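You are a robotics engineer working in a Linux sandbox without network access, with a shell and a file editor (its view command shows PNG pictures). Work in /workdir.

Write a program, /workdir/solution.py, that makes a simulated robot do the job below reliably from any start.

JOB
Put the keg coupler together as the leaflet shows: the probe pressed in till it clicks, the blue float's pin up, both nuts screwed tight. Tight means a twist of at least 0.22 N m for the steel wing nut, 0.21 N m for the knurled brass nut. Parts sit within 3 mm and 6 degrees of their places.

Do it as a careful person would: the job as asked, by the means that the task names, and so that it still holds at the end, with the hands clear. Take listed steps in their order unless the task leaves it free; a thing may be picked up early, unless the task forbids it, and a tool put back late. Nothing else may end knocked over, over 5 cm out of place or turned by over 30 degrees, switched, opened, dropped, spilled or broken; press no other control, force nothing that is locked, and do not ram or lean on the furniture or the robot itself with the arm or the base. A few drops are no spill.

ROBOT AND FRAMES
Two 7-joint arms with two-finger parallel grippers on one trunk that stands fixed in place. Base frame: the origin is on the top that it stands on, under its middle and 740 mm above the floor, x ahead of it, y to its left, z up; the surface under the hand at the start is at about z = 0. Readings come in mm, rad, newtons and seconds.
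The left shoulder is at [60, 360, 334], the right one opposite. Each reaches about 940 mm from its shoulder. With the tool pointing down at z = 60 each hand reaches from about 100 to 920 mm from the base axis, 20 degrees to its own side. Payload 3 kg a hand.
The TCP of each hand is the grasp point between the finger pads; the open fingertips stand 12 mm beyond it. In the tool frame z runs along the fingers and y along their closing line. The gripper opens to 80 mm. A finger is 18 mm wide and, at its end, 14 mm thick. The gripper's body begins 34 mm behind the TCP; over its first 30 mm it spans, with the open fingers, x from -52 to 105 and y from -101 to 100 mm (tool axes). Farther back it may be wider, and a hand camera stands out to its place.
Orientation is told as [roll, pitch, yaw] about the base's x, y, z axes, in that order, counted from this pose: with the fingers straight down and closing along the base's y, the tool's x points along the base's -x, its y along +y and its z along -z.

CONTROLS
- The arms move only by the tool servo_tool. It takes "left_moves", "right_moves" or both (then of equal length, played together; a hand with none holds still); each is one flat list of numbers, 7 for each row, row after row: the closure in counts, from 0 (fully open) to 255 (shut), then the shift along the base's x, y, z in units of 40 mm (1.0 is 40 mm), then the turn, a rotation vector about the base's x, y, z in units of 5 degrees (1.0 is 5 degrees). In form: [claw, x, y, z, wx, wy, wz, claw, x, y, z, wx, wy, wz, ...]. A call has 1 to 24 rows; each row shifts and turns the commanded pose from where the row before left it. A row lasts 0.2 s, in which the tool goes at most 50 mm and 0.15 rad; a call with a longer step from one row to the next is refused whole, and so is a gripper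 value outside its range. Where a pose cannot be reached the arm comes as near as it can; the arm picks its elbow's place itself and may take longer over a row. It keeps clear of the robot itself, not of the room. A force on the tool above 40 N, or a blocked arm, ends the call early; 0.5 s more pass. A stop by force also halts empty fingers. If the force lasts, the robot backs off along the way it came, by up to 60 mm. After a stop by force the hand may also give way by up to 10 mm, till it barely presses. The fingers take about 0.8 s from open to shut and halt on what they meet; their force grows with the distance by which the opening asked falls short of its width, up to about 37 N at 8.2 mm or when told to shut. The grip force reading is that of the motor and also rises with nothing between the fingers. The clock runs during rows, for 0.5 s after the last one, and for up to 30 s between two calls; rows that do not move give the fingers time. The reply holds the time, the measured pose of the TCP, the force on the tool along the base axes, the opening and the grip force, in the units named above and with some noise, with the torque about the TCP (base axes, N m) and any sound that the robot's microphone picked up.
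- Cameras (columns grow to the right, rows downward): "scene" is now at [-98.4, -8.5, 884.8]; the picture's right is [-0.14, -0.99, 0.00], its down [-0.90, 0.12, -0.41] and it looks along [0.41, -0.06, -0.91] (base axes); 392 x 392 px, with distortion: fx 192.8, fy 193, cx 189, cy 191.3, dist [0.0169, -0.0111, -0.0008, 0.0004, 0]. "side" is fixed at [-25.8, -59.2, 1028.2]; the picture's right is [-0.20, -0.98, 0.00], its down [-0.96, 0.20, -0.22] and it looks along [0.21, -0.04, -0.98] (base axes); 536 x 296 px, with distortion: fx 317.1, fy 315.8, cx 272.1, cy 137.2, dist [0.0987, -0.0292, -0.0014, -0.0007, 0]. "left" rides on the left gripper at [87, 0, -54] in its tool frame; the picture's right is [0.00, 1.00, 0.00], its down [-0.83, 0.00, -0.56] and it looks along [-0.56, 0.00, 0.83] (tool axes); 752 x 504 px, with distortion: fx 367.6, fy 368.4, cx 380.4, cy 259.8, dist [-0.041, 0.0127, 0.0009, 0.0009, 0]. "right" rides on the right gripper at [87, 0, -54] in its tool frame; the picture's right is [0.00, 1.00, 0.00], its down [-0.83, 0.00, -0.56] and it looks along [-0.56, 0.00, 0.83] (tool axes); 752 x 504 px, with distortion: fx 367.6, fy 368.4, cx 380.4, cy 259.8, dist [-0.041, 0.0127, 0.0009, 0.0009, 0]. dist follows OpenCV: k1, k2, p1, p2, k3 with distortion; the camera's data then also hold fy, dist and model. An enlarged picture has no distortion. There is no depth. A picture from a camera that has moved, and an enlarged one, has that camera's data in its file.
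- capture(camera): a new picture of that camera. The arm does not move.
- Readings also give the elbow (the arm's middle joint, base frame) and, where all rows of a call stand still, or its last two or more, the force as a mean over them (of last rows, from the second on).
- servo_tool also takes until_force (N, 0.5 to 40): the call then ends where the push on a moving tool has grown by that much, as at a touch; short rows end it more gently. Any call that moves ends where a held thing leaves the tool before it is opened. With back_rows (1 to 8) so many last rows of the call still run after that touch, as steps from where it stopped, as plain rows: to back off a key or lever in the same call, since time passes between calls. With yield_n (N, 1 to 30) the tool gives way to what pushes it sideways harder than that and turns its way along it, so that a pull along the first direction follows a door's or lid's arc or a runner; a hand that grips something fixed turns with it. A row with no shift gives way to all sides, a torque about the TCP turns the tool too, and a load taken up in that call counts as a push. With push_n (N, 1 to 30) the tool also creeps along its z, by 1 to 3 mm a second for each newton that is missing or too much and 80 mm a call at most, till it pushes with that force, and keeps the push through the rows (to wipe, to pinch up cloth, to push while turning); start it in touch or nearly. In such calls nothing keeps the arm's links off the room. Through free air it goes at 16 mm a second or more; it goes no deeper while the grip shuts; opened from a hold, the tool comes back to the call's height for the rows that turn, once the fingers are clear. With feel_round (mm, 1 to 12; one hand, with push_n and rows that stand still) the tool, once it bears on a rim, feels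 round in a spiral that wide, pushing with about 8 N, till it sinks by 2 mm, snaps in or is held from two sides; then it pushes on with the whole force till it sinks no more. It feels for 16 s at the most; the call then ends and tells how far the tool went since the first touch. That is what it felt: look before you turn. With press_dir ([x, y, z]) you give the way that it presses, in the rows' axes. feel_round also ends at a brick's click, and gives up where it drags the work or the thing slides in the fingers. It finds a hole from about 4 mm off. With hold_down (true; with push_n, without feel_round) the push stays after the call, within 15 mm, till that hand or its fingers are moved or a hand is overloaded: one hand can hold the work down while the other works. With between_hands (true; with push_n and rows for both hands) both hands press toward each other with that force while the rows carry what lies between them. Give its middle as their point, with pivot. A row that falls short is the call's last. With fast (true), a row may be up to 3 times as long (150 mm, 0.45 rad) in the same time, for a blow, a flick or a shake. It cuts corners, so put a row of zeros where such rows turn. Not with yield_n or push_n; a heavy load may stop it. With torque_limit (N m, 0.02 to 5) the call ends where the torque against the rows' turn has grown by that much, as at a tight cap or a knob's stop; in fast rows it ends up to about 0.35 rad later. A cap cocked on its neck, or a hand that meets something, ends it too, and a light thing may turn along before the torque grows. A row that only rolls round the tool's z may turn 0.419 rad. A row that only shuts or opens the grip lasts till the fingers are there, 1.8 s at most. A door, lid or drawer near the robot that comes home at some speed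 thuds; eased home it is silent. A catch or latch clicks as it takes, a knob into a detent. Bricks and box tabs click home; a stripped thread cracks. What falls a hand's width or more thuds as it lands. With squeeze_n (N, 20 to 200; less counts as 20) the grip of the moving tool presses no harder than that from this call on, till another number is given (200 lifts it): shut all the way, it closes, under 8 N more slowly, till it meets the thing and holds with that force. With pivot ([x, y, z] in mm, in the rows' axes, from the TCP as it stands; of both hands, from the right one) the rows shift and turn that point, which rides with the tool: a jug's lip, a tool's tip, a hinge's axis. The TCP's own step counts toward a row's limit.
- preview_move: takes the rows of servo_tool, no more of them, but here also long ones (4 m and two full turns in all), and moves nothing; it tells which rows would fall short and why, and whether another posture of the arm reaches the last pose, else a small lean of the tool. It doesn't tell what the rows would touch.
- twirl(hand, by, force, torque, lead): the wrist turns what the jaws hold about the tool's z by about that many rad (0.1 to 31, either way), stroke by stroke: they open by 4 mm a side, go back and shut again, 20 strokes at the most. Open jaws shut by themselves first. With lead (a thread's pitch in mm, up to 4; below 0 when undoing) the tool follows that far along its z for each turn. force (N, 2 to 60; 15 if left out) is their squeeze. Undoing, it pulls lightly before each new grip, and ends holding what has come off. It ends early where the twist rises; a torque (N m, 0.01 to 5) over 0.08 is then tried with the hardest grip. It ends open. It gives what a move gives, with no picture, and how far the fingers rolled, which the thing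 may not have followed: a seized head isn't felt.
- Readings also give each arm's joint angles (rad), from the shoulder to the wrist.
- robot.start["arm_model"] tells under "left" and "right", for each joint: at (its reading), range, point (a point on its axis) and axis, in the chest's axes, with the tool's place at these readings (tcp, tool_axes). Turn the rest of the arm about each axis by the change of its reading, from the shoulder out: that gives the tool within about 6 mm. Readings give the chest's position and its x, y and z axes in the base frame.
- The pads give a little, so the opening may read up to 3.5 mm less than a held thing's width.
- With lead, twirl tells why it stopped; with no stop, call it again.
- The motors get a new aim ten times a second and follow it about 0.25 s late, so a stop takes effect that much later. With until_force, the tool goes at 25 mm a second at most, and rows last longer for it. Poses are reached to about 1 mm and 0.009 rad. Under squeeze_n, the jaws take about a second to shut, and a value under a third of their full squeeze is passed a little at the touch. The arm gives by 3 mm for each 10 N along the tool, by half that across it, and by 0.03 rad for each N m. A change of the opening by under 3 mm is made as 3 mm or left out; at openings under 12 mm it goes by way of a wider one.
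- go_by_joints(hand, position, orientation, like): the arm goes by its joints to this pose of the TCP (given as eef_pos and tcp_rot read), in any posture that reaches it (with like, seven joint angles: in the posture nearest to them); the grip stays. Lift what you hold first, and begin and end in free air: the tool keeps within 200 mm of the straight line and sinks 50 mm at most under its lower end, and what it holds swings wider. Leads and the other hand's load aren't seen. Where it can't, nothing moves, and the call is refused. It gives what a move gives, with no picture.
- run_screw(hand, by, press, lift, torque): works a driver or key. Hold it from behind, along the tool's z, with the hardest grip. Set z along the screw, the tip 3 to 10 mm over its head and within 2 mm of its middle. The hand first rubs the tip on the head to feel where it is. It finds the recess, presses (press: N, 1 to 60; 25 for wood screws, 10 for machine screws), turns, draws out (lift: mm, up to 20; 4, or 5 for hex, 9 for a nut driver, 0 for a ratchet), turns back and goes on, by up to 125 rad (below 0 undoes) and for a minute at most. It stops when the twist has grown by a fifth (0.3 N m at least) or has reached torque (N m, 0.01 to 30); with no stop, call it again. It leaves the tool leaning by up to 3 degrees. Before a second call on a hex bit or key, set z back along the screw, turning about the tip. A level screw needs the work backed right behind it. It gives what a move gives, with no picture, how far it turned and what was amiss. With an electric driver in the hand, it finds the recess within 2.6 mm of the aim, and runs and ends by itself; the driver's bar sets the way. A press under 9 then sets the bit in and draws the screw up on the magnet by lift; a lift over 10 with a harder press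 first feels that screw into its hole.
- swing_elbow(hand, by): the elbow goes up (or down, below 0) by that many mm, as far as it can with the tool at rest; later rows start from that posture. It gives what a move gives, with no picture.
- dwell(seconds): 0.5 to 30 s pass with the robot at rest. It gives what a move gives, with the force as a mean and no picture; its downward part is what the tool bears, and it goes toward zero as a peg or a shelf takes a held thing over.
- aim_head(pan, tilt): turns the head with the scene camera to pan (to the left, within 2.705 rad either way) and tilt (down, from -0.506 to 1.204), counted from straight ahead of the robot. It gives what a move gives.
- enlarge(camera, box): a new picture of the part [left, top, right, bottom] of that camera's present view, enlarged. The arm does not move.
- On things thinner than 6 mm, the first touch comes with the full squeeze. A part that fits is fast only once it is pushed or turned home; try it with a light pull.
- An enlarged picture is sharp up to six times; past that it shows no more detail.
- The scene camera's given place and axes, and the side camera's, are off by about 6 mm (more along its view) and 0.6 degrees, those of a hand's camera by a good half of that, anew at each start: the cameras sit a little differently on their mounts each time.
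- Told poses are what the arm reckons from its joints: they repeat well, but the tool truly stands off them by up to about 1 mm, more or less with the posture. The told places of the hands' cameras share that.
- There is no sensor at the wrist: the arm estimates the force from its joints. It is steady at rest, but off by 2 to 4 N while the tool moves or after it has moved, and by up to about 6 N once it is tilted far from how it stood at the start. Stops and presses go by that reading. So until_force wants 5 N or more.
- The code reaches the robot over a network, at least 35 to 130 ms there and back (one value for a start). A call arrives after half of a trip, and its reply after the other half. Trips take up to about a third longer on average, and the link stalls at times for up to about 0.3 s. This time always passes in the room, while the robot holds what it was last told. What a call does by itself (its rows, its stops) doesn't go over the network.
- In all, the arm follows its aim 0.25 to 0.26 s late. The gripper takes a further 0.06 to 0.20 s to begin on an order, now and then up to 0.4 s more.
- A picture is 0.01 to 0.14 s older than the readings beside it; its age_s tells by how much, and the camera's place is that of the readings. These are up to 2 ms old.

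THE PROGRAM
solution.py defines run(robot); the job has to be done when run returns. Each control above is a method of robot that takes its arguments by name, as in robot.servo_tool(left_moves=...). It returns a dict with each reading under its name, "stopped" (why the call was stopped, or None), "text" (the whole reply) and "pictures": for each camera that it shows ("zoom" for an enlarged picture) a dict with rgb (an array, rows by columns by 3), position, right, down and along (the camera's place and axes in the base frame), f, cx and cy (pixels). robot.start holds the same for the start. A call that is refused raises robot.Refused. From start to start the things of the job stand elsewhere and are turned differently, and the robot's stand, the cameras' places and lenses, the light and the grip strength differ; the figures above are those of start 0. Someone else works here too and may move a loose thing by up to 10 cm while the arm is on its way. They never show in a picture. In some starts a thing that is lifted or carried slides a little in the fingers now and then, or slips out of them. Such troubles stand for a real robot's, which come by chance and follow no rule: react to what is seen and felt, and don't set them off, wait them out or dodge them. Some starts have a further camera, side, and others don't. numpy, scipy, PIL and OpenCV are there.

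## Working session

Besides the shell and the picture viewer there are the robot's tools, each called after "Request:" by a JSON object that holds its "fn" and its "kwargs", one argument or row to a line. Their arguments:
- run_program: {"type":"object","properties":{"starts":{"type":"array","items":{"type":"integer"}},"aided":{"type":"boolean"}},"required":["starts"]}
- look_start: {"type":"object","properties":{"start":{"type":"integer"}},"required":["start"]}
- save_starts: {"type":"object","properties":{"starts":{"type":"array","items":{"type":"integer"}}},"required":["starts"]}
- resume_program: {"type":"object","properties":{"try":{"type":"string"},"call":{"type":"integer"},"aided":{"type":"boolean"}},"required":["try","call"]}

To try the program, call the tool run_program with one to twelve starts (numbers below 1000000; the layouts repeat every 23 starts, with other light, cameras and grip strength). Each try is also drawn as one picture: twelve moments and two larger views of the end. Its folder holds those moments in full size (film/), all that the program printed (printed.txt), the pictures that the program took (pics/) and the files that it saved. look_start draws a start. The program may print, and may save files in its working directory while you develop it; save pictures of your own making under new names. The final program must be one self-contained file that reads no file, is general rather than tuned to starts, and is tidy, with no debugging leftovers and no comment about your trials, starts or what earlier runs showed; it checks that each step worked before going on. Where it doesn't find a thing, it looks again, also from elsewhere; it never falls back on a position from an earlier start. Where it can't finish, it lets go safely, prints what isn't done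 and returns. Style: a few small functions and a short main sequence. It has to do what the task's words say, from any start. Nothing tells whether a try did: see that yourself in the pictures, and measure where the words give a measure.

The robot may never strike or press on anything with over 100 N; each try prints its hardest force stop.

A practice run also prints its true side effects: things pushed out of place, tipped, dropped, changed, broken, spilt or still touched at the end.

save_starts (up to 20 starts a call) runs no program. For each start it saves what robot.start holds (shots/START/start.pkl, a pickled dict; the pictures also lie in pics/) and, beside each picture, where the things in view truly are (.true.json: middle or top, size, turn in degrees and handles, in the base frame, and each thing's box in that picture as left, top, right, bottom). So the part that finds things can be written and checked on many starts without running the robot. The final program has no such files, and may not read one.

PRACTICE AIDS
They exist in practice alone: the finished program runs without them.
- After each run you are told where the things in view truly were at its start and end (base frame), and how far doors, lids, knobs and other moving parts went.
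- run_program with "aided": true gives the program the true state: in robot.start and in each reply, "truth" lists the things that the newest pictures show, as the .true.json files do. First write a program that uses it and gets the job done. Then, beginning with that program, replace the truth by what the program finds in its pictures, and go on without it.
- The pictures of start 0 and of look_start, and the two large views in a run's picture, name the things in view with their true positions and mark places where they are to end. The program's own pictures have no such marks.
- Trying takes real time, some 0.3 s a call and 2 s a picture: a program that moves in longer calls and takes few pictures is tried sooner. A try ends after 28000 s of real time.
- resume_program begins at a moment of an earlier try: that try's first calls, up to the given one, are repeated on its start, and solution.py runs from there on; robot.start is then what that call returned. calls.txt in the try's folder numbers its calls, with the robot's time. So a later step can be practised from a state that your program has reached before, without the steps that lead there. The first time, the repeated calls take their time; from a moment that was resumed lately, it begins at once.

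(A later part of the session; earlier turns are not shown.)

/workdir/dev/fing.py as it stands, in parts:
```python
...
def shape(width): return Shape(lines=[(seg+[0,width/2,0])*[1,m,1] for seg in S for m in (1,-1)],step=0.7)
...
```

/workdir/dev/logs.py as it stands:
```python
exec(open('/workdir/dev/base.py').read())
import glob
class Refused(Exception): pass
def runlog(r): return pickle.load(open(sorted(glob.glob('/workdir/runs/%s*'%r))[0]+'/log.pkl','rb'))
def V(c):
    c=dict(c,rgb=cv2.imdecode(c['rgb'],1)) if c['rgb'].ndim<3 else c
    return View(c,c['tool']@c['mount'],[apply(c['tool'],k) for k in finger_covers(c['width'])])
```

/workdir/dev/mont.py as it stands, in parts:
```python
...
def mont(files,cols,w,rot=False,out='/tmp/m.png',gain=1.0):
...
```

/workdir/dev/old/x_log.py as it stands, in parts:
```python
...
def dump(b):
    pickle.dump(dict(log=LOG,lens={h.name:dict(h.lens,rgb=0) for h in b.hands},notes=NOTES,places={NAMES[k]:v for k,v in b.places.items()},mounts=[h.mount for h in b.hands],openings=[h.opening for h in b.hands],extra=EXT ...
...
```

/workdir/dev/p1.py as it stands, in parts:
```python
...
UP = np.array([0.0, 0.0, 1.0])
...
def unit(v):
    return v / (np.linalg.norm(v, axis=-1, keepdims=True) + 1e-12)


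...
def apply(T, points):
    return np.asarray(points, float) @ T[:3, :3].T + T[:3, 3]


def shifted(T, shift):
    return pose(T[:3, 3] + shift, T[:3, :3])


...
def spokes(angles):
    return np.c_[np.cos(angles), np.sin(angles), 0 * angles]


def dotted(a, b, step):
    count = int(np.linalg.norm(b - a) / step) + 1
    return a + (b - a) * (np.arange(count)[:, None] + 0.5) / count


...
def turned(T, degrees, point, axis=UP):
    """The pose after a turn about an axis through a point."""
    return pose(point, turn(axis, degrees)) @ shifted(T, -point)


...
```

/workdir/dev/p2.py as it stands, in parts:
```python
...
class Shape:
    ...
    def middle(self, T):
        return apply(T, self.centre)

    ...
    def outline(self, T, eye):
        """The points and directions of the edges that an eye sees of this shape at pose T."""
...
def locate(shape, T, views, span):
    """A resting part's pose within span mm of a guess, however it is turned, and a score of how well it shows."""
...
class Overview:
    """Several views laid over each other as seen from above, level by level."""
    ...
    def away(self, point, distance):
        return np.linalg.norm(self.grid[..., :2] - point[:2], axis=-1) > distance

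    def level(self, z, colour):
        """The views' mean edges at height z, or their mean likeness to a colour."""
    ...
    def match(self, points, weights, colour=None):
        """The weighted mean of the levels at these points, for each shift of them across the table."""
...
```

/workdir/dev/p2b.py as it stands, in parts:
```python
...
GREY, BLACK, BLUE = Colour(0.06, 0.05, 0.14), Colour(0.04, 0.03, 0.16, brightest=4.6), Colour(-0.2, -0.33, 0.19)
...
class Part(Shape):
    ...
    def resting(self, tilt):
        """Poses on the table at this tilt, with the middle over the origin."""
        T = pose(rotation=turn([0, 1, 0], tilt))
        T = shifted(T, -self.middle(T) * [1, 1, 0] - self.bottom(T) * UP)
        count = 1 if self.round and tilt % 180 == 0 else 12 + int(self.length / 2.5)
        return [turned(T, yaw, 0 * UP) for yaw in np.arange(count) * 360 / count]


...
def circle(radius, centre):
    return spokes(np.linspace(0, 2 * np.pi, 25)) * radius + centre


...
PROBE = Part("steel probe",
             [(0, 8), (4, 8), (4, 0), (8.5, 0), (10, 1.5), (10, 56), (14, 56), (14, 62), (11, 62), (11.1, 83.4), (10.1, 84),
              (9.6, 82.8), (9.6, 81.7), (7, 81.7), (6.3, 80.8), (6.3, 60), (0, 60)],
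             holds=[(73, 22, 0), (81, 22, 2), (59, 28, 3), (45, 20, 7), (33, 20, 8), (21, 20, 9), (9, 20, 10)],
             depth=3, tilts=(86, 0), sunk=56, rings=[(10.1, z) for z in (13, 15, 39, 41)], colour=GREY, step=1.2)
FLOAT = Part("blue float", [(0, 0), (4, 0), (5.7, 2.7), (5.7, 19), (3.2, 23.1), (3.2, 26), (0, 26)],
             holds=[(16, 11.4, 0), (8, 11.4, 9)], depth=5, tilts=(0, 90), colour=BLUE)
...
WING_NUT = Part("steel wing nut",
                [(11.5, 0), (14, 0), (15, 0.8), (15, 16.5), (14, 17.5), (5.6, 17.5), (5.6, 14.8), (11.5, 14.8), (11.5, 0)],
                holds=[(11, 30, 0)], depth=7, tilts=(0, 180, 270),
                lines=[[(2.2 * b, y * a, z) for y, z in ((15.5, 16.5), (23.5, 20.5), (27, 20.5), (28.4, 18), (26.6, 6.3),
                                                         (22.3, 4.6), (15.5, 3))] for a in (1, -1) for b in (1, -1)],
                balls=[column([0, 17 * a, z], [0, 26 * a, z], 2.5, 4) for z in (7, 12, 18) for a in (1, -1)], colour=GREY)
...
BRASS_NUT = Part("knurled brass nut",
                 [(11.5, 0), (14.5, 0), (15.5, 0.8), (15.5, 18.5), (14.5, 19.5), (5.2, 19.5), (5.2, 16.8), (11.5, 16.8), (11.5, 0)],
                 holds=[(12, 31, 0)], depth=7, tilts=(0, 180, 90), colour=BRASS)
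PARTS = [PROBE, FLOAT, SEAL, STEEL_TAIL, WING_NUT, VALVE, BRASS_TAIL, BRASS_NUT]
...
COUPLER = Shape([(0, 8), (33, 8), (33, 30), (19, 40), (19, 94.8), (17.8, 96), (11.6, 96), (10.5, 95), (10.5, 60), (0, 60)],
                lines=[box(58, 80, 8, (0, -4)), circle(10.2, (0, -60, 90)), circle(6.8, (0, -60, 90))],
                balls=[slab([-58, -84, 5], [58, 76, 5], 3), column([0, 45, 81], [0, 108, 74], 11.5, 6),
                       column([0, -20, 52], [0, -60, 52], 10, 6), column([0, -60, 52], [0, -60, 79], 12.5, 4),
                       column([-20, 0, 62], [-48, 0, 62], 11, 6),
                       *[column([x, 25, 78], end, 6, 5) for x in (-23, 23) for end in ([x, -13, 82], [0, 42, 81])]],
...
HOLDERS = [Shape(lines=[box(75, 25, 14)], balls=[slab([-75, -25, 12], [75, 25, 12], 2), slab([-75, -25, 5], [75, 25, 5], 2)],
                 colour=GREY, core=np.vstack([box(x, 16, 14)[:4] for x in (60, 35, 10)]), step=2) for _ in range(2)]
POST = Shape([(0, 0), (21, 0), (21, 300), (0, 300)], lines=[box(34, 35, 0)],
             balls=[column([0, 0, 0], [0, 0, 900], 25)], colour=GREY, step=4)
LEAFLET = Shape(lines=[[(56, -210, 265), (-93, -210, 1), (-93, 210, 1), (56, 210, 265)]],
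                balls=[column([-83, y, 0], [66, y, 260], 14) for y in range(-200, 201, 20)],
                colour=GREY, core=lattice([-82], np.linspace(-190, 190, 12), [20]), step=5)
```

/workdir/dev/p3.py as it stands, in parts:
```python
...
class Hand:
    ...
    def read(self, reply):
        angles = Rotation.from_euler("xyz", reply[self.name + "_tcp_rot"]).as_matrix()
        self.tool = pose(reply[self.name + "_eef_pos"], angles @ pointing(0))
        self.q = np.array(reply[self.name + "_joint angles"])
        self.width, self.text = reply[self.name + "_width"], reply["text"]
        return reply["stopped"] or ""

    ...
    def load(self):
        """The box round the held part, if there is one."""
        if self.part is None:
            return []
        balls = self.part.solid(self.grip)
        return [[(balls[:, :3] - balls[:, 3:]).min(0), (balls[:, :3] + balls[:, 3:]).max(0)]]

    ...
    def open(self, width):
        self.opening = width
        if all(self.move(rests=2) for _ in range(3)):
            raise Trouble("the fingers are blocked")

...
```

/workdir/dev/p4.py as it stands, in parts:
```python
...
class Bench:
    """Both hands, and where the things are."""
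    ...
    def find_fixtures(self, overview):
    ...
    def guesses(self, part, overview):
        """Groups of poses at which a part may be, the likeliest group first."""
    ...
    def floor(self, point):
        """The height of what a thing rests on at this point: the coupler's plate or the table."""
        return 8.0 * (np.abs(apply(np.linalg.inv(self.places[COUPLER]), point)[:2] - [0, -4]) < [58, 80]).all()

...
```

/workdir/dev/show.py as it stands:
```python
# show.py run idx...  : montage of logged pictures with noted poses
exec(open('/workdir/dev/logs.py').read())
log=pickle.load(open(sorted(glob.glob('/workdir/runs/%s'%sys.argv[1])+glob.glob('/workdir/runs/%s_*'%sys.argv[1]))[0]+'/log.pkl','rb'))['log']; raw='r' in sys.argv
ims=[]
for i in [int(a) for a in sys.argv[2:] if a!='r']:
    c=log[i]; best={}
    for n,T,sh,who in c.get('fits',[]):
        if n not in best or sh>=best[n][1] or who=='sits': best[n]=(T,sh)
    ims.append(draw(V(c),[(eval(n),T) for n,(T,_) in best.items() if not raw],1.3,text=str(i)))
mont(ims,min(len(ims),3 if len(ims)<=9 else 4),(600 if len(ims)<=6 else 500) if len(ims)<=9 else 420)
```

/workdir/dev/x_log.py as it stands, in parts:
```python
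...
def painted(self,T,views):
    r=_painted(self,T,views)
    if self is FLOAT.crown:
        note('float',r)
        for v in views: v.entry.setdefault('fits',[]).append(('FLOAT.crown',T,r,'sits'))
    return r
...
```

View /workdir/runs/034_start19/film.png

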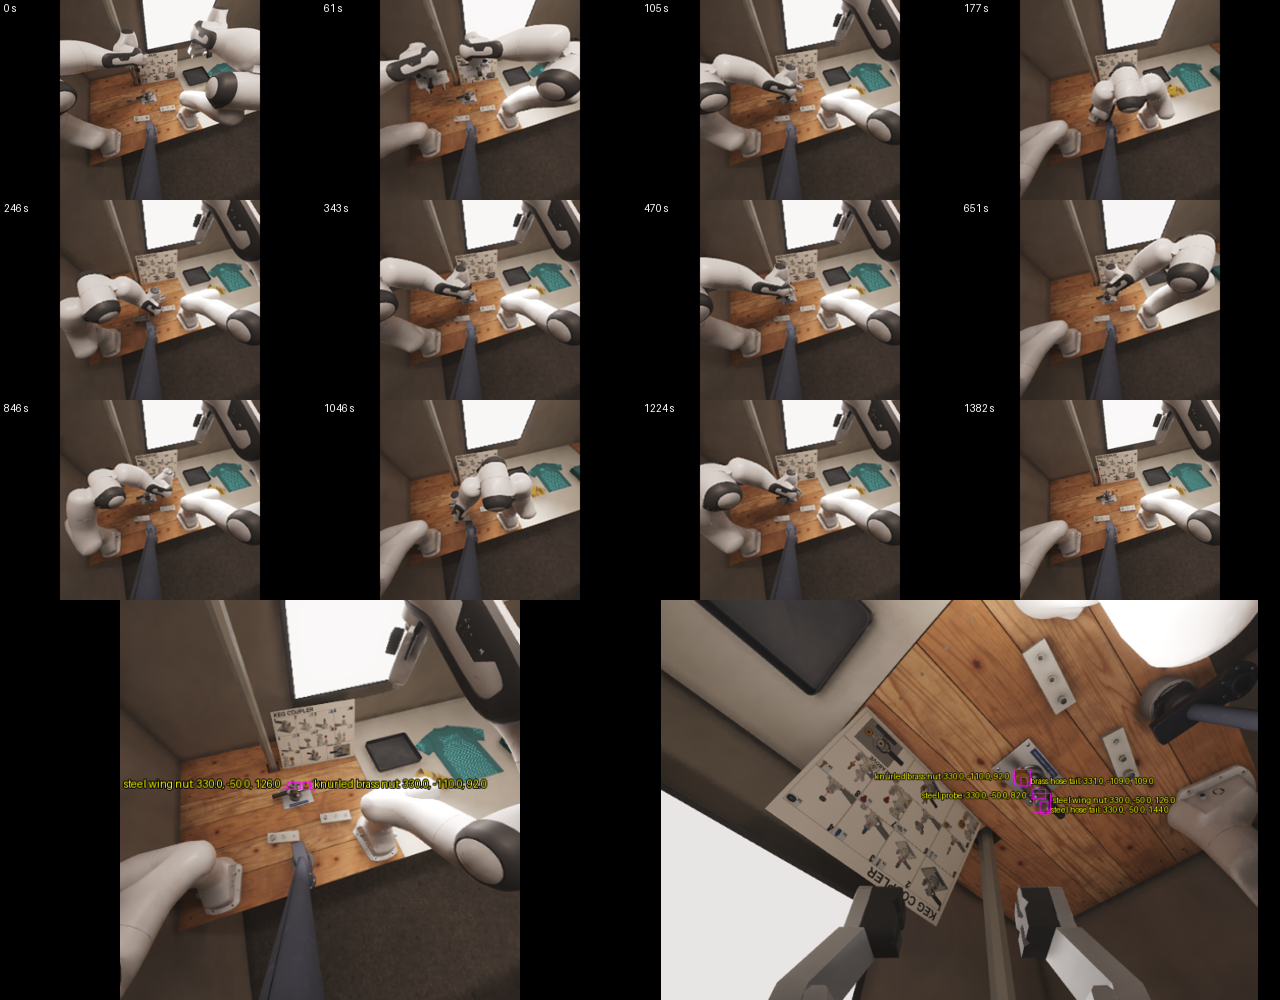

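```bash
cd /workdir/runs; f(){ grep -v "find_part\|hardest" 034_start$1/notes.txt | grep -B$2 -A$3 "TROUBLE" | cut -c1-190; }; echo 15; f 15 3 2; echo 18; f 18 2 1 ; echo 20; f 20 2 1
```

```text
15
[62 c351] sits fit WING_NUT [329.3 -50.4 115.9][0. 0. 1.] d[-0. -0.  0.] v2 0.4 p0.75 err[-0.7 -0.3 -1.3] tilt0
[62 c351] STEP mount VALVE t 599.7
[62 c353] plan take L 1.9 [ 397.7 -266.7   28.4][ 0.  0. -1.] w 33.0 t 0.0
[62 c354] TROUBLE no free way for the left arm
[62 c354] RETRY mount VALVE t 605.3
[62 c356] plan take L 2.08 [ 397.7 -266.7   28.4][ 0.  0. -1.] w 33.0 t 0.0
18
[0 c0] STEP prepare t 0
[0 c4] TROUBLE stopped in row 4 (left hand): the arm was blocked (forearm on something outside); the commanded pose is now the measured one
[0 c4] RETRY prepare t 5.6
--
[59 c91] find_sockets loc PORT [ 330.2 -109.8    0.9][0. 0. 1.] d[-0.3  1.9  1.6] v2 0.53 p0.88 
[61 c98] find_sockets loc BORE [330.1 -49.8   0.6][0. 0. 1.] d[-0.5  1.9  1.4] v2 0.55 p0.83 
[61 c98] TROUBLE it is nowhere to be seen
[61 c98] RETRY mount PROBE t 323.8
--
[120 c324] STEP mount WING_NUT t 776.0
[120 c326] plan take L 20.03 [ 286.7 -127.    28.4][ 0.81  0.07 -0.58] w 26.71 t 4.42
[120 c327] TROUBLE no free way for the left arm
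[120 c327] RETRY mount WING_NUT t 781.0
[120 c329] plan take L 24.73 [ 284.2 -127.3   27. ][ 0.76  0.07 -0.64] w 26.94 t 4.89
[120 c330] TROUBLE no free way for the left arm
[120 c330] RETRY mount WING_NUT t 793.3
[120 c332] plan take L 30.59 [ 285.6 -126.9   27.4][ 0.87  0.04 -0.5 ] w 25.76 t 2.51
[120 c333] TROUBLE no free way for the left arm
[120 c333] RETRY mount WING_NUT t 803.2
[120 c335] plan take None inf
[120 c335] TROUBLE there is no room for a hand
[120 c335] RETRY mount WING_NUT t 812.7
[120 c337] plan take L 40.06 [ 286.6 -127.    28.7][ 0.77  0.06 -0.63] w 26.76 t 4.51
[120 c338] TROUBLE no free way for the left arm
[120 c338] RETRY mount WING_NUT t 817.6
--
[120 c341] POSTURE off 0.5 travel<go<approach
[122 c349] take loc WING_NUT [ 299.2 -133.5   20.5][ 0.    1.   -0.04] d[ 8.8  1.9 -1. ] v2 0.2 p0.94 err[ 279.2 -279.8   10.2] tilt0
[122 c349] TROUBLE it is not where it was
[122 c349] RETRY mount WING_NUT t 842.9
[122 c352] TROUBLE no free way for the left arm
[122 c352] RETRY mount WING_NUT t 848.0
20
[0 c0] STEP prepare t 0
[0 c4] EVENT move<prepare<attempt the left forearm leant on something, up to 19 N | stopped in row 4 (left hand): the arm was blocked (forearm on something outside); the commanded pose is no
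[0 c4] TROUBLE stopped in row 4 (left hand): the arm was blocked (forearm on something outside); the commanded pose is now the measured one
[0 c4] RETRY prepare t 4.9
--
[0 c6] EVENT move<recover<attempt the left forearm leant on something, up to 11 N
[0 c7] EVENT move<prepare<attempt the left forearm leant on something, up to 27 N
[0 c9] TROUBLE stopped in row 3 (left hand): the arm was blocked (forearm on something outside); the commanded pose is now the measured one
[0 c9] RETRY prepare t 10.5
--
[33 c79] grip PROBE L [80.2 -1.4 22.4][-0.97  0.02 -0.23] d[ 1.6 -0.4  0.3] bias 0 w 21.7 [0.35, 0.58] err[-0.3  0.   1.3] tilt87
[33 c79] plan put L 1.24 [332.4 -51.9 127.8][-0.62  0.75 -0.23] w 31.7 t 0
[33 c79] TROUBLE no free way for the left arm
[33 c79] RETRY mount PROBE t 170.4
--
[36 c103] grip PROBE L [-70.8  -0.2  20.2][ 0.97  0.   -0.25] d[-0.4  0.1 -0.7] bias 0.67 w 21.7 [0.58, 0.58] err[ 0.5 -0.1  1. ] tilt86
[36 c103] plan put L 1.95 [331.9 -51.2 118.1][-0.62  0.75 -0.25] w 31.7 t 0
[36 c103] TROUBLE no free way for the left arm
[36 c103] RETRY mount PROBE t 218.1
--
[78 c409] STEP mount VALVE t 731.0
[78 c411] plan take L 1.36 [ 368.7 -181.    26.2][ 0.  0. -1.] w 33.0 t 0.0
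[78 c412] TROUBLE no free way for the left arm
[78 c412] RETRY mount VALVE t 737.4
[78 c414] plan take L 1.46 [ 368.7 -181.    26.2][ 0.  0. -1.] w 33.0 t 0.0
[78 c415] TROUBLE no free way for the left arm
[78 c415] RETRY mount VALVE t 748.9
[78 c417] plan take L 1.52 [ 368.7 -181.    26.2][ 0.  0. -1.] w 33.0 t 0.0
[80 c426] take loc VALVE [ 360.6 -182.5   -0.4][0. 0. 1.] d[-8.1 -1.5 -0.2] v2 0.01 p0.03 err[60.6  0.5  2.6] tilt65
[80 c426] TROUBLE it is not where it was
[80 c426] RETRY mount VALVE t 771.8
--
[101 c525] plan take L 1.54 [ 232.3 -168.    18.2][ 0.  0. -1.] w 45.0 t 0.0
[102 c530] take loc BRASS_NUT [ 232.3 -167.7   -0.8][0. 0. 1.] d[-0.   0.3  0. ] v1 0.2 p0.24 err[-0.7  0.3 -1. ] tilt0
[102 c530] TROUBLE it is not where it was
[102 c530] RETRY mount BRASS_NUT t 928.1
```

```bash
cd /workdir/runs; grep "find_part" 034_start18/notes.txt | cut -c1-150 | head -120 | awk '{print $1,$2,$5,$6,$7,$8,$9,$10,$11, $(NF-5),$(NF-4),$(NF-3),$(NF-2),$(NF-1),$NF}' | sed 's/\[ /[/g' | awk 'NR<=200' | grep -E "PROBE|WING" | head -70; cd ../dev;  OMP_NUM_THREADS=1 python3 show.py 034_start18 0 1 6 7 8 9 r
```

```text
[9 c27] PROBE [328.4 -125.6 19.3][-1. 0.01 -0.03] 0.27 p0.75 err[-149.5 -213.4 4.9] tilt86
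[9 c27] PROBE [279.1 -124.7 8. ][0. 0. p0.92 err[-156.9 -212.7 37. ] tilt86
[10 c28] PROBE [266.2 11.6 20. ][0.99 -0.14 p0.89 err[-128.3 -82.2 9. ] tilt86
[10 c28] PROBE [282.8 -11.1 8. ][0. 0. 1.] p0.29 err[-153.2 -99.1 37. ] tilt86
[11 c29] PROBE [456.1 -456.9 9.5][-1. 0.07 0.07] p0.94 err[-21.7 -542.2 -0.4] tilt86
[11 c29] PROBE [414.8 -448.7 0. ][0. 0. err[-21.2 -536.7 29. ] tilt86
[12 c30] PROBE [612.4 -17.5 -0.2][0. 0. 1.] d[0. p0.00 err[176.4 -105.5 28.8] tilt86
[12 c30] PROBE [570.5 -17.5 10.1][1. 0. 0.07] d[0. err[176.4 -105.5 -0. ] tilt86
[13 c31] PROBE [366.5 -89.4 7.9][0. 0. 1.] d[p0.88 err[-69.5 -177.4 36.9] tilt86
[13 c31] PROBE [373.8 -53.7 17.3][-0.05 -1. 0.09] d[p0.97 err[-64.1 -183.5 7.9] tilt86
[14 c32] PROBE [278.8 -125.1 8. ][0. 0. p0.90 err[-157.2 -213.1 37. ] tilt86
[14 c32] PROBE [327.2 -125.6 19.1][-1. 0. 0.05] p0.72 err[-150.8 -213.5 8. ] tilt86
[15 c33] PROBE [275.9 -24.9 17.5][1. -0. 0.04] 0.26 p0.76 err[-118.2 -113. 6.3] tilt86
[15 c33] PROBE [326.8 -43.3 8. ][0. 0. 1.] p0.72 err[-109.2 -131.3 37. ] tilt86
[16 c34] PROBE [275.9 -32.4 18.3][1. 0.01 0.05] d[0.24 p0.75 err[-118.2 -120.1 7.4] tilt86
[16 c34] PROBE [331.7 -49.6 8. ][0. 0. 1.] p0.68 err[-104.3 -137.6 37. ] tilt86
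[17 c35] PROBE [275.8 -64.2 18.9][1. -0.01 0.05] 0.24 p0.77 err[-118.3 -152.4 7.8] tilt86
[17 c35] PROBE [331.4 -50.2 8. ][0. 0. 1.] p0.66 err[-104.6 -138.2 37. ] tilt86
[21 c39] WING_NUT [21. 154.7 -0.6][0. 0. 1.] p0.85 err[1. -0.3 -1.9] tilt0
[21 c39] WING_NUT [23.1 154.6 20.5][-0. -0. -1.] p0.86 err[3.1 -0.4 1.7] tilt0
[21 c39] WING_NUT [34.9 160.8 14.4][-0.91 -0.42 -0. 0.17 p0.68 err[7. 2.1 4.4] tilt0
[27 c47] PROBE [-6.2 -288.3 16.9][-0.98 -0.19 0.01] 0.21 p0.96 err[-483.4 -384.2 4.2] tilt86
[27 c47] PROBE [-46.3 -292.4 0. ][0. 0. p0.88 err[-482.3 -380.4 29. ] tilt86
[28 c48] PROBE [-111.2 -45.7 14. ][-0. 1. -0.01] 0.19 p0.83 err[-547.3 -91.8 0.7] tilt86
[28 c48] PROBE [-117.2 9. 0. ][0. 0. 1.] p0.83 err[-553.2 -79. 29. ] tilt86
[29 c49] PROBE [-1.5 284.9 11.9][-0.98 0.18 0.07] 0.19 p0.94 err[-478.7 204.4 1.6] tilt86
[29 c49] PROBE [-45. 293.7 -0. ][0. 0. 1.] p0.85 err[-481. 205.7 29. ] tilt86
[30 c50] PROBE [-118.5 -11. -0.4][0. 0. 1.] d[0.6 0.12 p0.81 err[-554.5 -99. 28.6] tilt86
[30 c50] PROBE [-148.5 -4.4 10.7][1. -0.04 0.05] 0.16 p0.57 err[-542.6 -94. -0.2] tilt86
[31 c51] PROBE [-118.2 -427.7 -0. ][0. 0. 1.] p0.77 err[-554.2 -515.7 29. ] tilt86
[31 c51] PROBE [-158. -462.6 10.7][0.74 0.66 0.07] d[-15.2 0.17 p0.77 err[-562.8 -522.7 0.5] tilt86
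[32 c52] PROBE [-46.5 -292. -0.1][0. 0. 1.] 0.14 p0.87 err[-482.5 -380. 28.9] tilt86
[32 c52] PROBE [-7.1 -289.8 11.1][-0.98 -0.18 0.04] p0.97 err[-484.4 -385.4 -0. ] tilt86
[33 c53] PROBE [264.2 -83.1 16. ][0.99 -0.05 0.27 p0.61 err[-130.1 -173. 7.3] tilt86
[33 c53] PROBE [305.3 -84.7 8. ][0. 0. 1.] p0.00 err[-130.7 -172.7 37. ] tilt86
[34 c54] PROBE [348.1 -111.1 15.9][-0.98 0.19 0.1 0.13 p0.49 err[-128.9 -190.9 7.3] tilt86
[34 c54] PROBE [299.5 -94.9 8. ][0. 0. 1.] p0.00 err[-136.5 -182.9 37. ] tilt86
[35 c55] PROBE [262.1 -18.3 13.9][0.99 -0.02 0.12] 0.2 p0.50 err[-132.3 -107.3 6.1] tilt86
[35 c55] PROBE [303.9 -18.3 8. ][0. 0. 1.] p0.00 err[-132.1 -106.3 37. ] tilt86
[38 c60] PROBE [330.3 -126.7 16.2][-1. -0.01 0.04] 0.23 p0.76 err[-147.6 -215.2 5.1] tilt86
[38 c60] PROBE [284.2 -122.2 8. ][0. 0. p0.55 err[-151.8 -210.2 37. ] tilt86
[39 c61] PROBE [360.1 -34.2 13.6][-0.05 0.99 0.15] d[-8. 0.17 p0.92 err[-78.1 -80.7 6.8] tilt86
[39 c61] PROBE [347.2 3. 8. ][0. 0. 1.] p0.92 err[-88.8 -85. 37. ] tilt86
[40 c62] PROBE [440.7 -456.9 10.2][-1. 0.01 0.07] err[-37.2 -544.4 0. ] tilt86
[40 c62] PROBE [381. -443.1 0. ][0. 0. err[-55. -531.1 29. ] tilt86
[41 c63] PROBE [283.9 -133.3 8. ][0. 0. p0.84 err[-152.1 -221.3 37. ] tilt86
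[41 c63] PROBE [324.7 -127.6 18. ][-1. -0.02 p0.65 err[-153.2 -216.2 8. ] tilt86
[42 c64] PROBE [365.2 -47.8 7.9][0. 0. 1.] d[p0.94 err[-70.8 -135.8 36.9] tilt86
[42 c64] PROBE [375.3 -78. 18.6][-0.01 1. 0.06] d[13.7 p0.97 err[-61.2 -124. 8.1] tilt86
[43 c65] PROBE [367.1 -20.4 8.3][0. 0. 1.] d[-3.2 p0.81 err[-68.9 -108.4 37.3] tilt86
[43 c65] PROBE [377. 7. 17.9][-0.03 -1. 0.06] d[p0.97 err[-60.4 -122.9 7.5] tilt86
[44 c66] PROBE [355. -50.8 19.7][-1. 0. 0.01] d[0.26 p0.82 err[-123. -138.6 7.3] tilt86
[44 c66] PROBE [317.8 -50.4 8. ][0. 0. 1.] p0.50 err[-118.2 -138.4 37. ] tilt86
[45 c67] PROBE [355. -50.8 19.5][-1. 0. 0.01] d[0.25 p0.82 err[-123. -138.6 7.1] tilt86
[45 c67] PROBE [317.6 -50.6 8. ][0. 0. 1.] p0.51 err[-118.4 -138.6 37. ] tilt86
[46 c68] PROBE [359.9 -36.5 15.3][-0.04 0.99 0.1 ] 0.18 p0.92 err[-78. -82.7 6.5] tilt86
[46 c68] PROBE [347.5 3. 8. ][0. 0. 1.] p0.92 err[-88.5 -85. 37. ] tilt86
[49 c73] PROBE [398.6 17.6 19.3][-0.99 0.03 0.11] d[0.6 0.26 p0.76 err[-79.1 -69.1 11.1] tilt86
[49 c73] PROBE [337.4 36.4 8. ][0. 0. 1.] p0.73 err[-98.6 -51.6 37. ] tilt86
[50 c74] PROBE [334.9 -101. 20.6][-0.98 -0.2 0.04] 0.15 p0.79 err[-142.3 -197.3 9.4] tilt86
[50 c74] PROBE [297.6 -125. 8. ][0. 0. p0.92 err[-138.4 -213. 37. ] tilt86
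[51 c75] PROBE [263. 16.9 15.7][1. 0.02 0.08] d[0.22 p0.73 err[-131.1 -70.4 6.1] tilt86
[51 c75] PROBE [313.2 30.1 8. ][0. 0. 1.] p0.76 err[-122.8 -57.9 37. ] tilt86
[52 c76] PROBE [376.7 -19. 7.9][0. 0. 1.] d[p0.91 err[-59.3 -107. 36.9] tilt86
[52 c76] PROBE [406.2 -39.9 18. ][-0.97 0.21 0.07] err[-70.7 -119. 8. ] tilt86
[53 c77] PROBE [376.7 -20.4 8. ][0. 0. 1.] err[-59.3 -108.4 37. ] tilt86
[53 c77] PROBE [406. -43. 18.][-0.97 0.22 0.06] d[-10.9 p0.68 err[-70.9 -121.9 7.6] tilt86
[54 c78] PROBE [415.2 116.6 0.2][0. 0. 1.] d[-0.2 0.18 p0.75 err[-20.8 28.6 29.2] tilt86
[54 c78] PROBE [403.5 162. 10.2][0.41 -0.91 0.07] 0.14 p0.42 err[-15.4 35.7 0.3] tilt86
[55 c79] PROBE [398.1 16.3 14.5][-0.99 0.03 0.12] d[0.4 0.25 p0.80 err[-79.6 -70.3 6.7] tilt86
```

View /tmp/m.png

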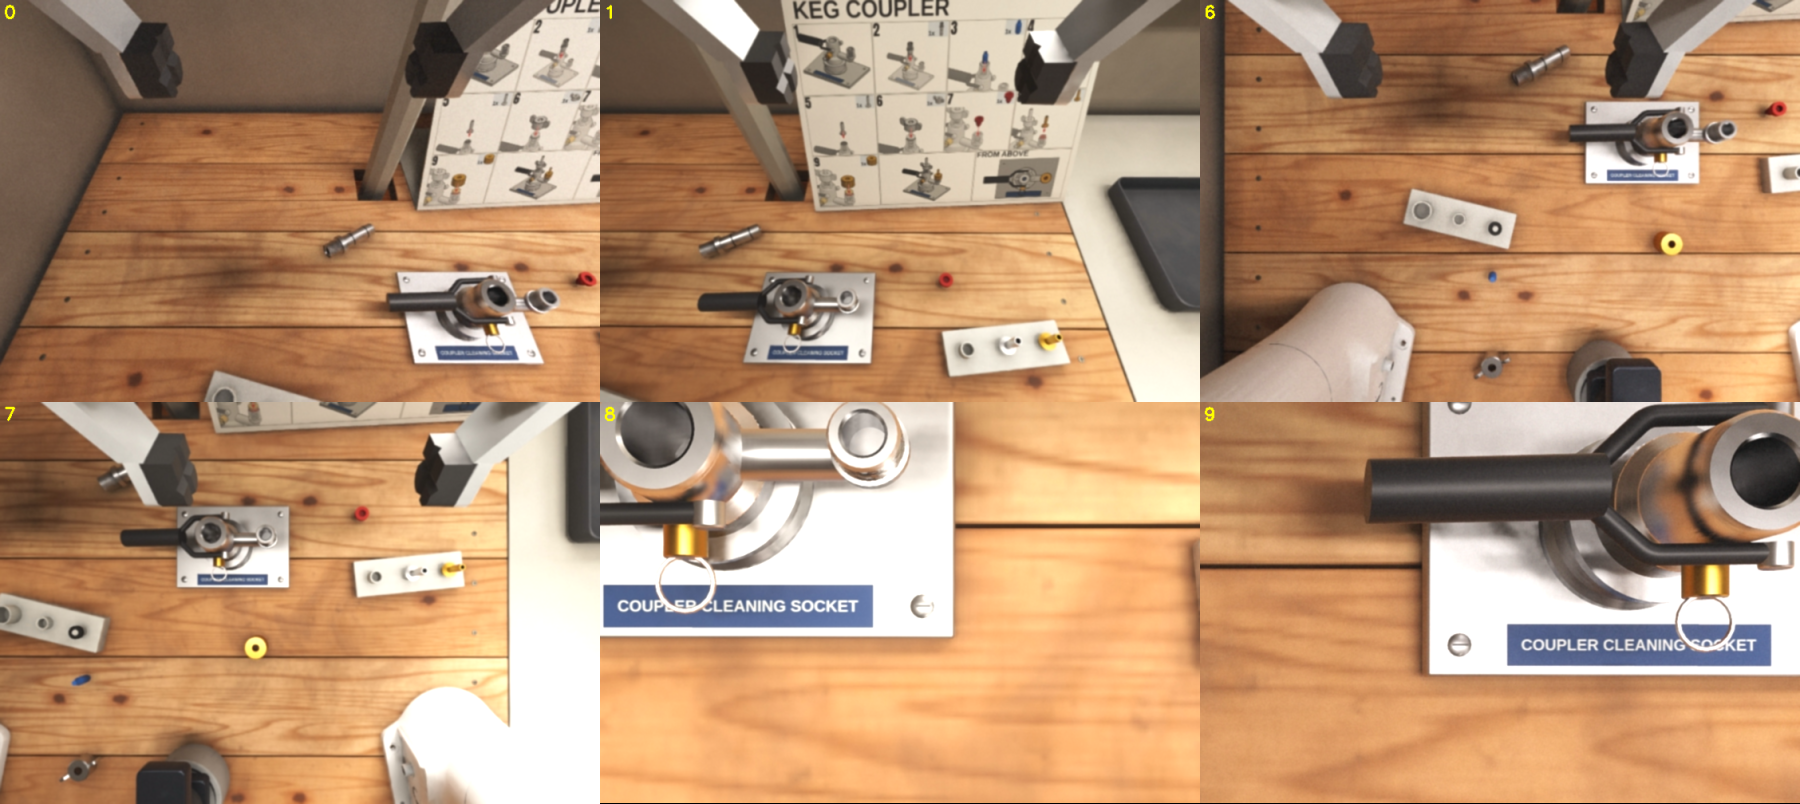

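```bash
cd /workdir/dev; cat > e_find.py <<'E'
exec(open('/workdir/dev/logs.py').read()); exec(open('/workdir/dev/p4.py').read())
N={v:k for k,v in list(globals().items()) if isinstance(v,Part)}
KEY=dict(zip(PARTS,['probe','float','seal','steel hose','wing','valve','brass hose','brass nut']))
class FR:
    start=pickle.load(open('/workdir/shots/0/start.pkl','rb'))
def surveys(run):
    d=pickle.load(open('/workdir/runs/%s/log.pkl'%run,'rb')); log=d['log']
    full=[i for i,c in enumerate(log) if c['box'] is None]
    for k,i in enumerate(full[:-3]):
        if all(log[j]['tool'][2,2]<-0.99 for j in full[k:k+2]):
            cs=[log[j] for j in full[k:k+4]]
            for c in cs[:2]: c['mount']=[e for e in cs[2:] if e['cam']==c['cam']][0]['mount']
            truth={p:t for c in cs for t in c['truth'] or [] for p in PARTS if KEY[p] in t['name'] and 'centre' in t}
            yield i,[V(c) for c in cs],truth
if __name__=='__main__':
  for run in sys.argv[1:]:
    b=Bench(FR())
    for i,views,truth in surveys(run):
        b.find_fixtures(Overview(views, (-20, -430), (620, 400), 2.5)); ov=Overview(views); out=[]
        print({k:b.places[s][:2,3].round() for k,s in dict(C=COUPLER,P=POST,H0=HOLDERS[0],H1=HOLDERS[1],L=LEAFLET).items()})
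        for p in [PROBE]:
            t=truth[p]
            for g in b.guesses(p,ov):
                for T in g[:6]:
                    T2,s=locate(p,shifted(T,b.floor(p.middle(T))*UP),views,6+p.length/7)
                    print(p.middle(T).round(),round(s,2),round(p.painted(T2,views),2))
                break
            T=shifted(turned(p.resting(86)[0],t['yaw']+90,0*UP),[*t['centre'][:2],0]); T2,s=locate(p,T,views,18); print('true',t['centre'],s,p.painted(T2,views))
        break
E
OMP_NUM_THREADS=1 python3 e_find.py 034_start18
```

```text
{'C': array([331., -52.]), 'P': array([549.,  28.]), 'H0': array([224., 199.]), 'H1': array([ 290., -303.]), 'L': array([ 598., -236.])}
[290.  12.  13.] 0.17 0.74
[ 290. -122.   13.] 0.22 0.78
[ 293. -455.   13.] 0.12 0.96
[ 269. -455.   13.] 0.14 0.51
[ 432. -455.   13.] 0.14 0.95
[ 324. -455.   13.] 0.11 0.96
true [436.0, 88.0, 13.0] 0.41392351065141914 0.8980268542446307
```

```bash
cd /workdir/dev; cat > e_rank.py <<'E'
__name__='x'; exec(open('/workdir/dev/e_find.py').read())
import os
if os.path.exists('/tmp/patch.py'): exec(open('/tmp/patch.py').read())
runs=sorted(os.path.basename(r) for r in glob.glob('/workdir/runs/03[04]_*'))
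for k in map(int,sys.argv[1:]):
  for run in runs[k:k+1]+(runs[23:] if k==22 else []):
    b=Bench(FR()); out=[]; t0=time.time()
    for n,(i,views,truth) in enumerate(surveys(run)):
        if n>1: break
        f='/tmp/fix_%s_%d.pkl'%(run,i); FX=[COUPLER,POST,*HOLDERS,LEAFLET]
        if not os.path.exists(f):
            b.find_fixtures(Overview(views, (-20, -430), (620, 400), 2.5)); pickle.dump([b.places[s] for s in FX],open(f,'wb'))
        b.places=dict(zip(FX,pickle.load(open(f,'rb')))); ov=Overview(views)
        g=ov.guesses; ov.guesses=lambda s,r,c,free: g(s,r,20,free)
        for p,t in truth.items():
            if t['centre'][2]>24: continue
            tilt=min(p.tilts,key=lambda a: abs(min(a,360-a)-t['tilt'])); keep=p.tilts,p.socket; p.tilts,p.socket=(tilt,),None
            G=next(b.guesses(p,ov)); p.tilts,p.socket=keep
            r=[k for k,T in enumerate(G) if np.linalg.norm((p.middle(T)-t['centre'])[:2])<6+p.length/7]
            if not r or r[0]>0: out.append('%s:%s'%(N[p][:7],r[0] if r else 'X'))
        out.append('|')
    print(k,run,*out,'%.0fs'%(time.time()-t0),flush=True)
E
rm -f /tmp/patch.py; timeout 570 ./par e_rank.py
```

```text
0 030_start0 PROBE:10 | PROBE:15 | 32s
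1 030_start1 PROBE:2 | PROBE:X | 31s
2 030_start10 | 17s
3 030_start11 PROBE:2 | BRASS_N:4 | 27s
4 030_start12 PROBE:2 | 16s
5 030_start13 | | 25s
6 030_start2 PROBE:2 | | 28s
7 030_start3 0s
8 030_start6 | 16s
9 030_start7 PROBE:12 | PROBE:12 | 33s
10 030_start8 PROBE:1 | | 22s
11 030_start9 PROBE:2 WING_NU:1 | PROBE:1 WING_NU:2 | 30s
12 034_start1 PROBE:1 | | 25s
13 034_start11 PROBE:2 | 17s
14 034_start14 FLOAT:1 | 15s
15 034_start15 | 16s
16 034_start16 | | 25s
17 034_start17 PROBE:4 | 15s
18 034_start18 PROBE:12 | PROBE:9 WING_NU:X | 30s
19 034_start19 PROBE:10 | | 26s
20 034_start20 PROBE:2 | | 25s
21 034_start21 PROBE:X | | 24s
22 034_start22 | | 19s
22 034_start3 PROBE:1 | | 20s
```

```bash
cd /workdir/dev; cat > /tmp/e5.py <<'E'
__name__='x'; exec(open('/workdir/dev/e_find.py').read())
import os
runs=sorted(os.path.basename(r) for r in glob.glob('/workdir/runs/03[04]_*'))
def maps(self,shape,T):
    points, tangents = shape.outline(T, 5000 * UP)
    flat = np.flatnonzero(np.abs(tangents[:, 2]) < 0.95)
    chosen = flat[np.linspace(0, len(flat) - 1, 60).astype(int)]
    tx, ty = unit(tangents[chosen, :2]).T; W=np.c_[ty * ty - tx * tx, -2 * tx * ty]; P=points[chosen]
    ways, middle = spokes(np.arange(25) * np.pi / 12), shape.middle(T)
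    rim = points[(points @ ways.T).argmax(0)] * [1, 1, 0] + 7 * ways + middle[2] * UP
    rim = np.vstack([dotted(a, b, 2) for a, b in zip(rim, rim[1:])]); rim=rim[np.arange(12) * len(rim) // 12]
    m=lambda p: self.match(p,np.ones((len(p),1)),shape.colour)
    return self.match(P,W), m(apply(T, shape.core[:12])), [m(rim[k:k+3]) for k in (0,3,6,9)]
V_={'old':lambda e,c,r:(e+.06)*np.maximum(c-.7*np.mean(r,0),0)**2,
 'max':lambda e,c,r:(e+.06)*np.maximum(c-.7*np.max(r,0),0)**2,
 'mix':lambda e,c,r:(e+.06)*np.maximum(c-.35*np.max(r,0)-.35*np.mean(r,0),0)**2,
 'one':lambda e,c,r:(e+.06)*np.maximum(c-np.mean(r,0),0)**2,
 'lin':lambda e,c,r:(e+.06)*np.maximum(c-np.mean(r,0),0),
 'max1':lambda e,c,r:(e+.03)*np.maximum(c-.8*np.max(r,0),0),
}
for k in map(int,sys.argv[1:]):
  for run in runs[k:k+1]+(runs[23:] if k==22 else []):
    b=Bench(FR()); out=[]; t0=time.time()
    for n,(i,views,truth) in enumerate(surveys(run)):
        if n>1: break
        FX=[COUPLER,POST,*HOLDERS,LEAFLET]; b.places=dict(zip(FX,pickle.load(open('/tmp/fix_%s_%d.pkl'%(run,i),'rb')))); ov=Overview(views)
        ov.guesses=lambda s,r,c,free: free
        for p,t in truth.items():
            if t['centre'][2]>24 or p not in (PROBE,WING_NUT,BRASS_NUT,FLOAT): continue
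            tilt=min(p.tilts,key=lambda a: abs(min(a,360-a)-t['tilt'])); free=next(b.guesses(p,ov))
            near=~ov.away(t['centre'],6+p.length/7); far=ov.away(t['centre'],p.size*1.5)&free
            best={v:0 for v in V_}
            for T in p.resting(tilt):
                M=maps(ov,p,T)
                for v,f in V_.items(): best[v]=np.maximum(best[v],f(*M))
            print(k,run,i,N[p],*['%.2f'%(S[near].max()/S[far].max()) for S in best.values()],flush=True)
E
timeout 570 ./par /tmp/e5.py > /tmp/r.txt; grep -E "PROBE" /tmp/r.txt; python3 - <<'E'
import numpy as np
R=[l.split() for l in open('/tmp/r.txt')]
for n in ('PROBE','WING_NUT','BRASS_NUT','FLOAT'):
    A=np.array([r[4:] for r in R if r[3]==n],float); print(n,len(A),'min',A.min(0),'p20',np.percentile(A,20,0).round(2),'med',np.median(A,0))
E
```

```text
0 030_start0 0 PROBE 0.66 0.51 0.57 0.56 0.62 0.45
0 030_start0 32 PROBE 0.56 0.38 0.46 0.48 0.56 0.40
1 030_start1 0 PROBE 0.80 0.92 0.75 0.93 0.86 0.81
1 030_start1 22 PROBE 0.00 0.00 0.00 0.00 0.00 0.00
2 030_start10 0 PROBE 1.47 2.66 2.01 1.83 1.30 1.86
3 030_start11 0 PROBE 0.66 1.44 0.93 0.86 0.78 1.10
4 030_start12 0 PROBE 0.67 1.33 0.90 0.84 0.73 0.91
5 030_start13 0 PROBE 1.06 1.53 1.35 1.20 0.99 1.18
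6 030_start2 0 PROBE 0.81 1.48 1.10 1.05 0.74 0.89
8 030_start6 0 PROBE 1.17 0.97 1.14 1.33 0.92 0.74
9 030_start7 0 PROBE 0.53 0.65 0.65 0.62 0.74 0.90
9 030_start7 25 PROBE 0.65 0.71 0.70 0.67 0.64 0.62
10 030_start8 0 PROBE 1.00 1.02 1.01 0.91 1.01 1.00
11 030_start9 0 PROBE 0.80 1.13 1.06 0.92 0.87 0.94
11 030_start9 22 PROBE 0.94 1.64 1.33 1.20 0.96 1.17
12 034_start1 0 PROBE 0.92 1.45 1.11 1.12 0.97 1.24
13 034_start11 0 PROBE 0.80 1.90 1.17 1.06 0.89 1.35
14 034_start14 0 PROBE 1.21 1.39 1.34 1.27 1.16 1.38
15 034_start15 0 PROBE 1.09 1.59 1.44 1.33 1.03 1.44
16 034_start16 0 PROBE 1.48 2.72 2.10 1.97 1.48 2.23
17 034_start17 0 PROBE 0.68 0.97 0.86 0.81 0.72 0.69
18 034_start18 0 PROBE 0.49 0.89 0.71 0.65 0.52 0.58
18 034_start18 61 PROBE 0.62 1.19 0.91 0.82 0.56 0.68
19 034_start19 0 PROBE 0.63 0.86 0.84 0.80 0.72 0.97
20 034_start20 0 PROBE 0.70 1.12 0.93 0.89 0.71 0.66
21 034_start21 0 PROBE 0.68 0.34 0.50 0.62 0.59 0.38
22 034_start22 0 PROBE 1.12 1.07 1.06 1.03 1.02 0.93
22 034_start3 0 PROBE 0.88 1.61 1.37 1.19 1.02 1.35
PROBE 28 min [0. 0. 0. 0. 0. 0.] p20 [0.64 0.77 0.7  0.66 0.63 0.64] med [0.8   1.125 0.97  0.915 0.82  0.92 ]
WING_NUT 31 min [0. 0. 0. 0. 0. 0.] p20 [1.3  1.66 1.49 1.43 1.37 1.62] med [1.72 2.52 2.11 1.94 1.75 2.17]
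BRASS_NUT 39 min [1.57 2.73 1.96 0.86 1.06 2.36] p20 [5.92 8.21 6.87 5.22 4.44 5.41] med [14.16 21.72 16.98 19.39  7.45  9.92]
FLOAT 28 min [0.98 1.47 1.21 1.39 1.33 1.57] p20 [2.23 2.76 2.5  2.67 1.98 2.38] med [2.85  3.955 3.27  3.755 2.46  3.04 ]
```

```bash
cd /workdir/dev; cat > /tmp/e6.py <<'E'
s=open('/tmp/e5.py').read(); exec(s[:s.index('for k in map')])
ims=[]
for run in ('034_start21','030_start0'):
    b=Bench(FR()); i,views,truth=next(surveys(run)); p=PROBE; t=truth[p]
    FX=[COUPLER,POST,*HOLDERS,LEAFLET]; b.places=dict(zip(FX,pickle.load(open('/tmp/fix_%s_%d.pkl'%(run,i),'rb')))); ov=Overview(views)
    ov.guesses=lambda s,r,c,free: free
    free=next(b.guesses(p,ov)); E=S=0
    for T in p.resting(86):
        M=maps(ov,p,T); E=np.maximum(E,M[0]); S=np.maximum(S,V_['max'](*M))
    near=~ov.away(t['centre'],18); print(E[near].max(),np.sort(E[free&~near])[[-1,-100,-1000]])
    for A in (ov.level(14,GREY)[0],np.linalg.norm(ov.level(12,None),axis=0),E*free,S*free):
        im=cv2.cvtColor(np.uint8(255*A/A.max()),cv2.COLOR_GRAY2BGR); cv2.circle(im,tuple(int(v) for v in (np.array(t['centre'][:2])-ov.low)/1.5),36,(0,0,255),1)
        ims.append(np.ascontiguousarray(im.transpose(1,0,2)[::-1,::-1]))
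mont(ims,4,480)
E
OMP_NUM_THREADS=1 python3 /tmp/e6.py
```

```text
0.1281497 [0.24 0.2  0.17]
0.14345945 [0.23 0.2  0.17]
```

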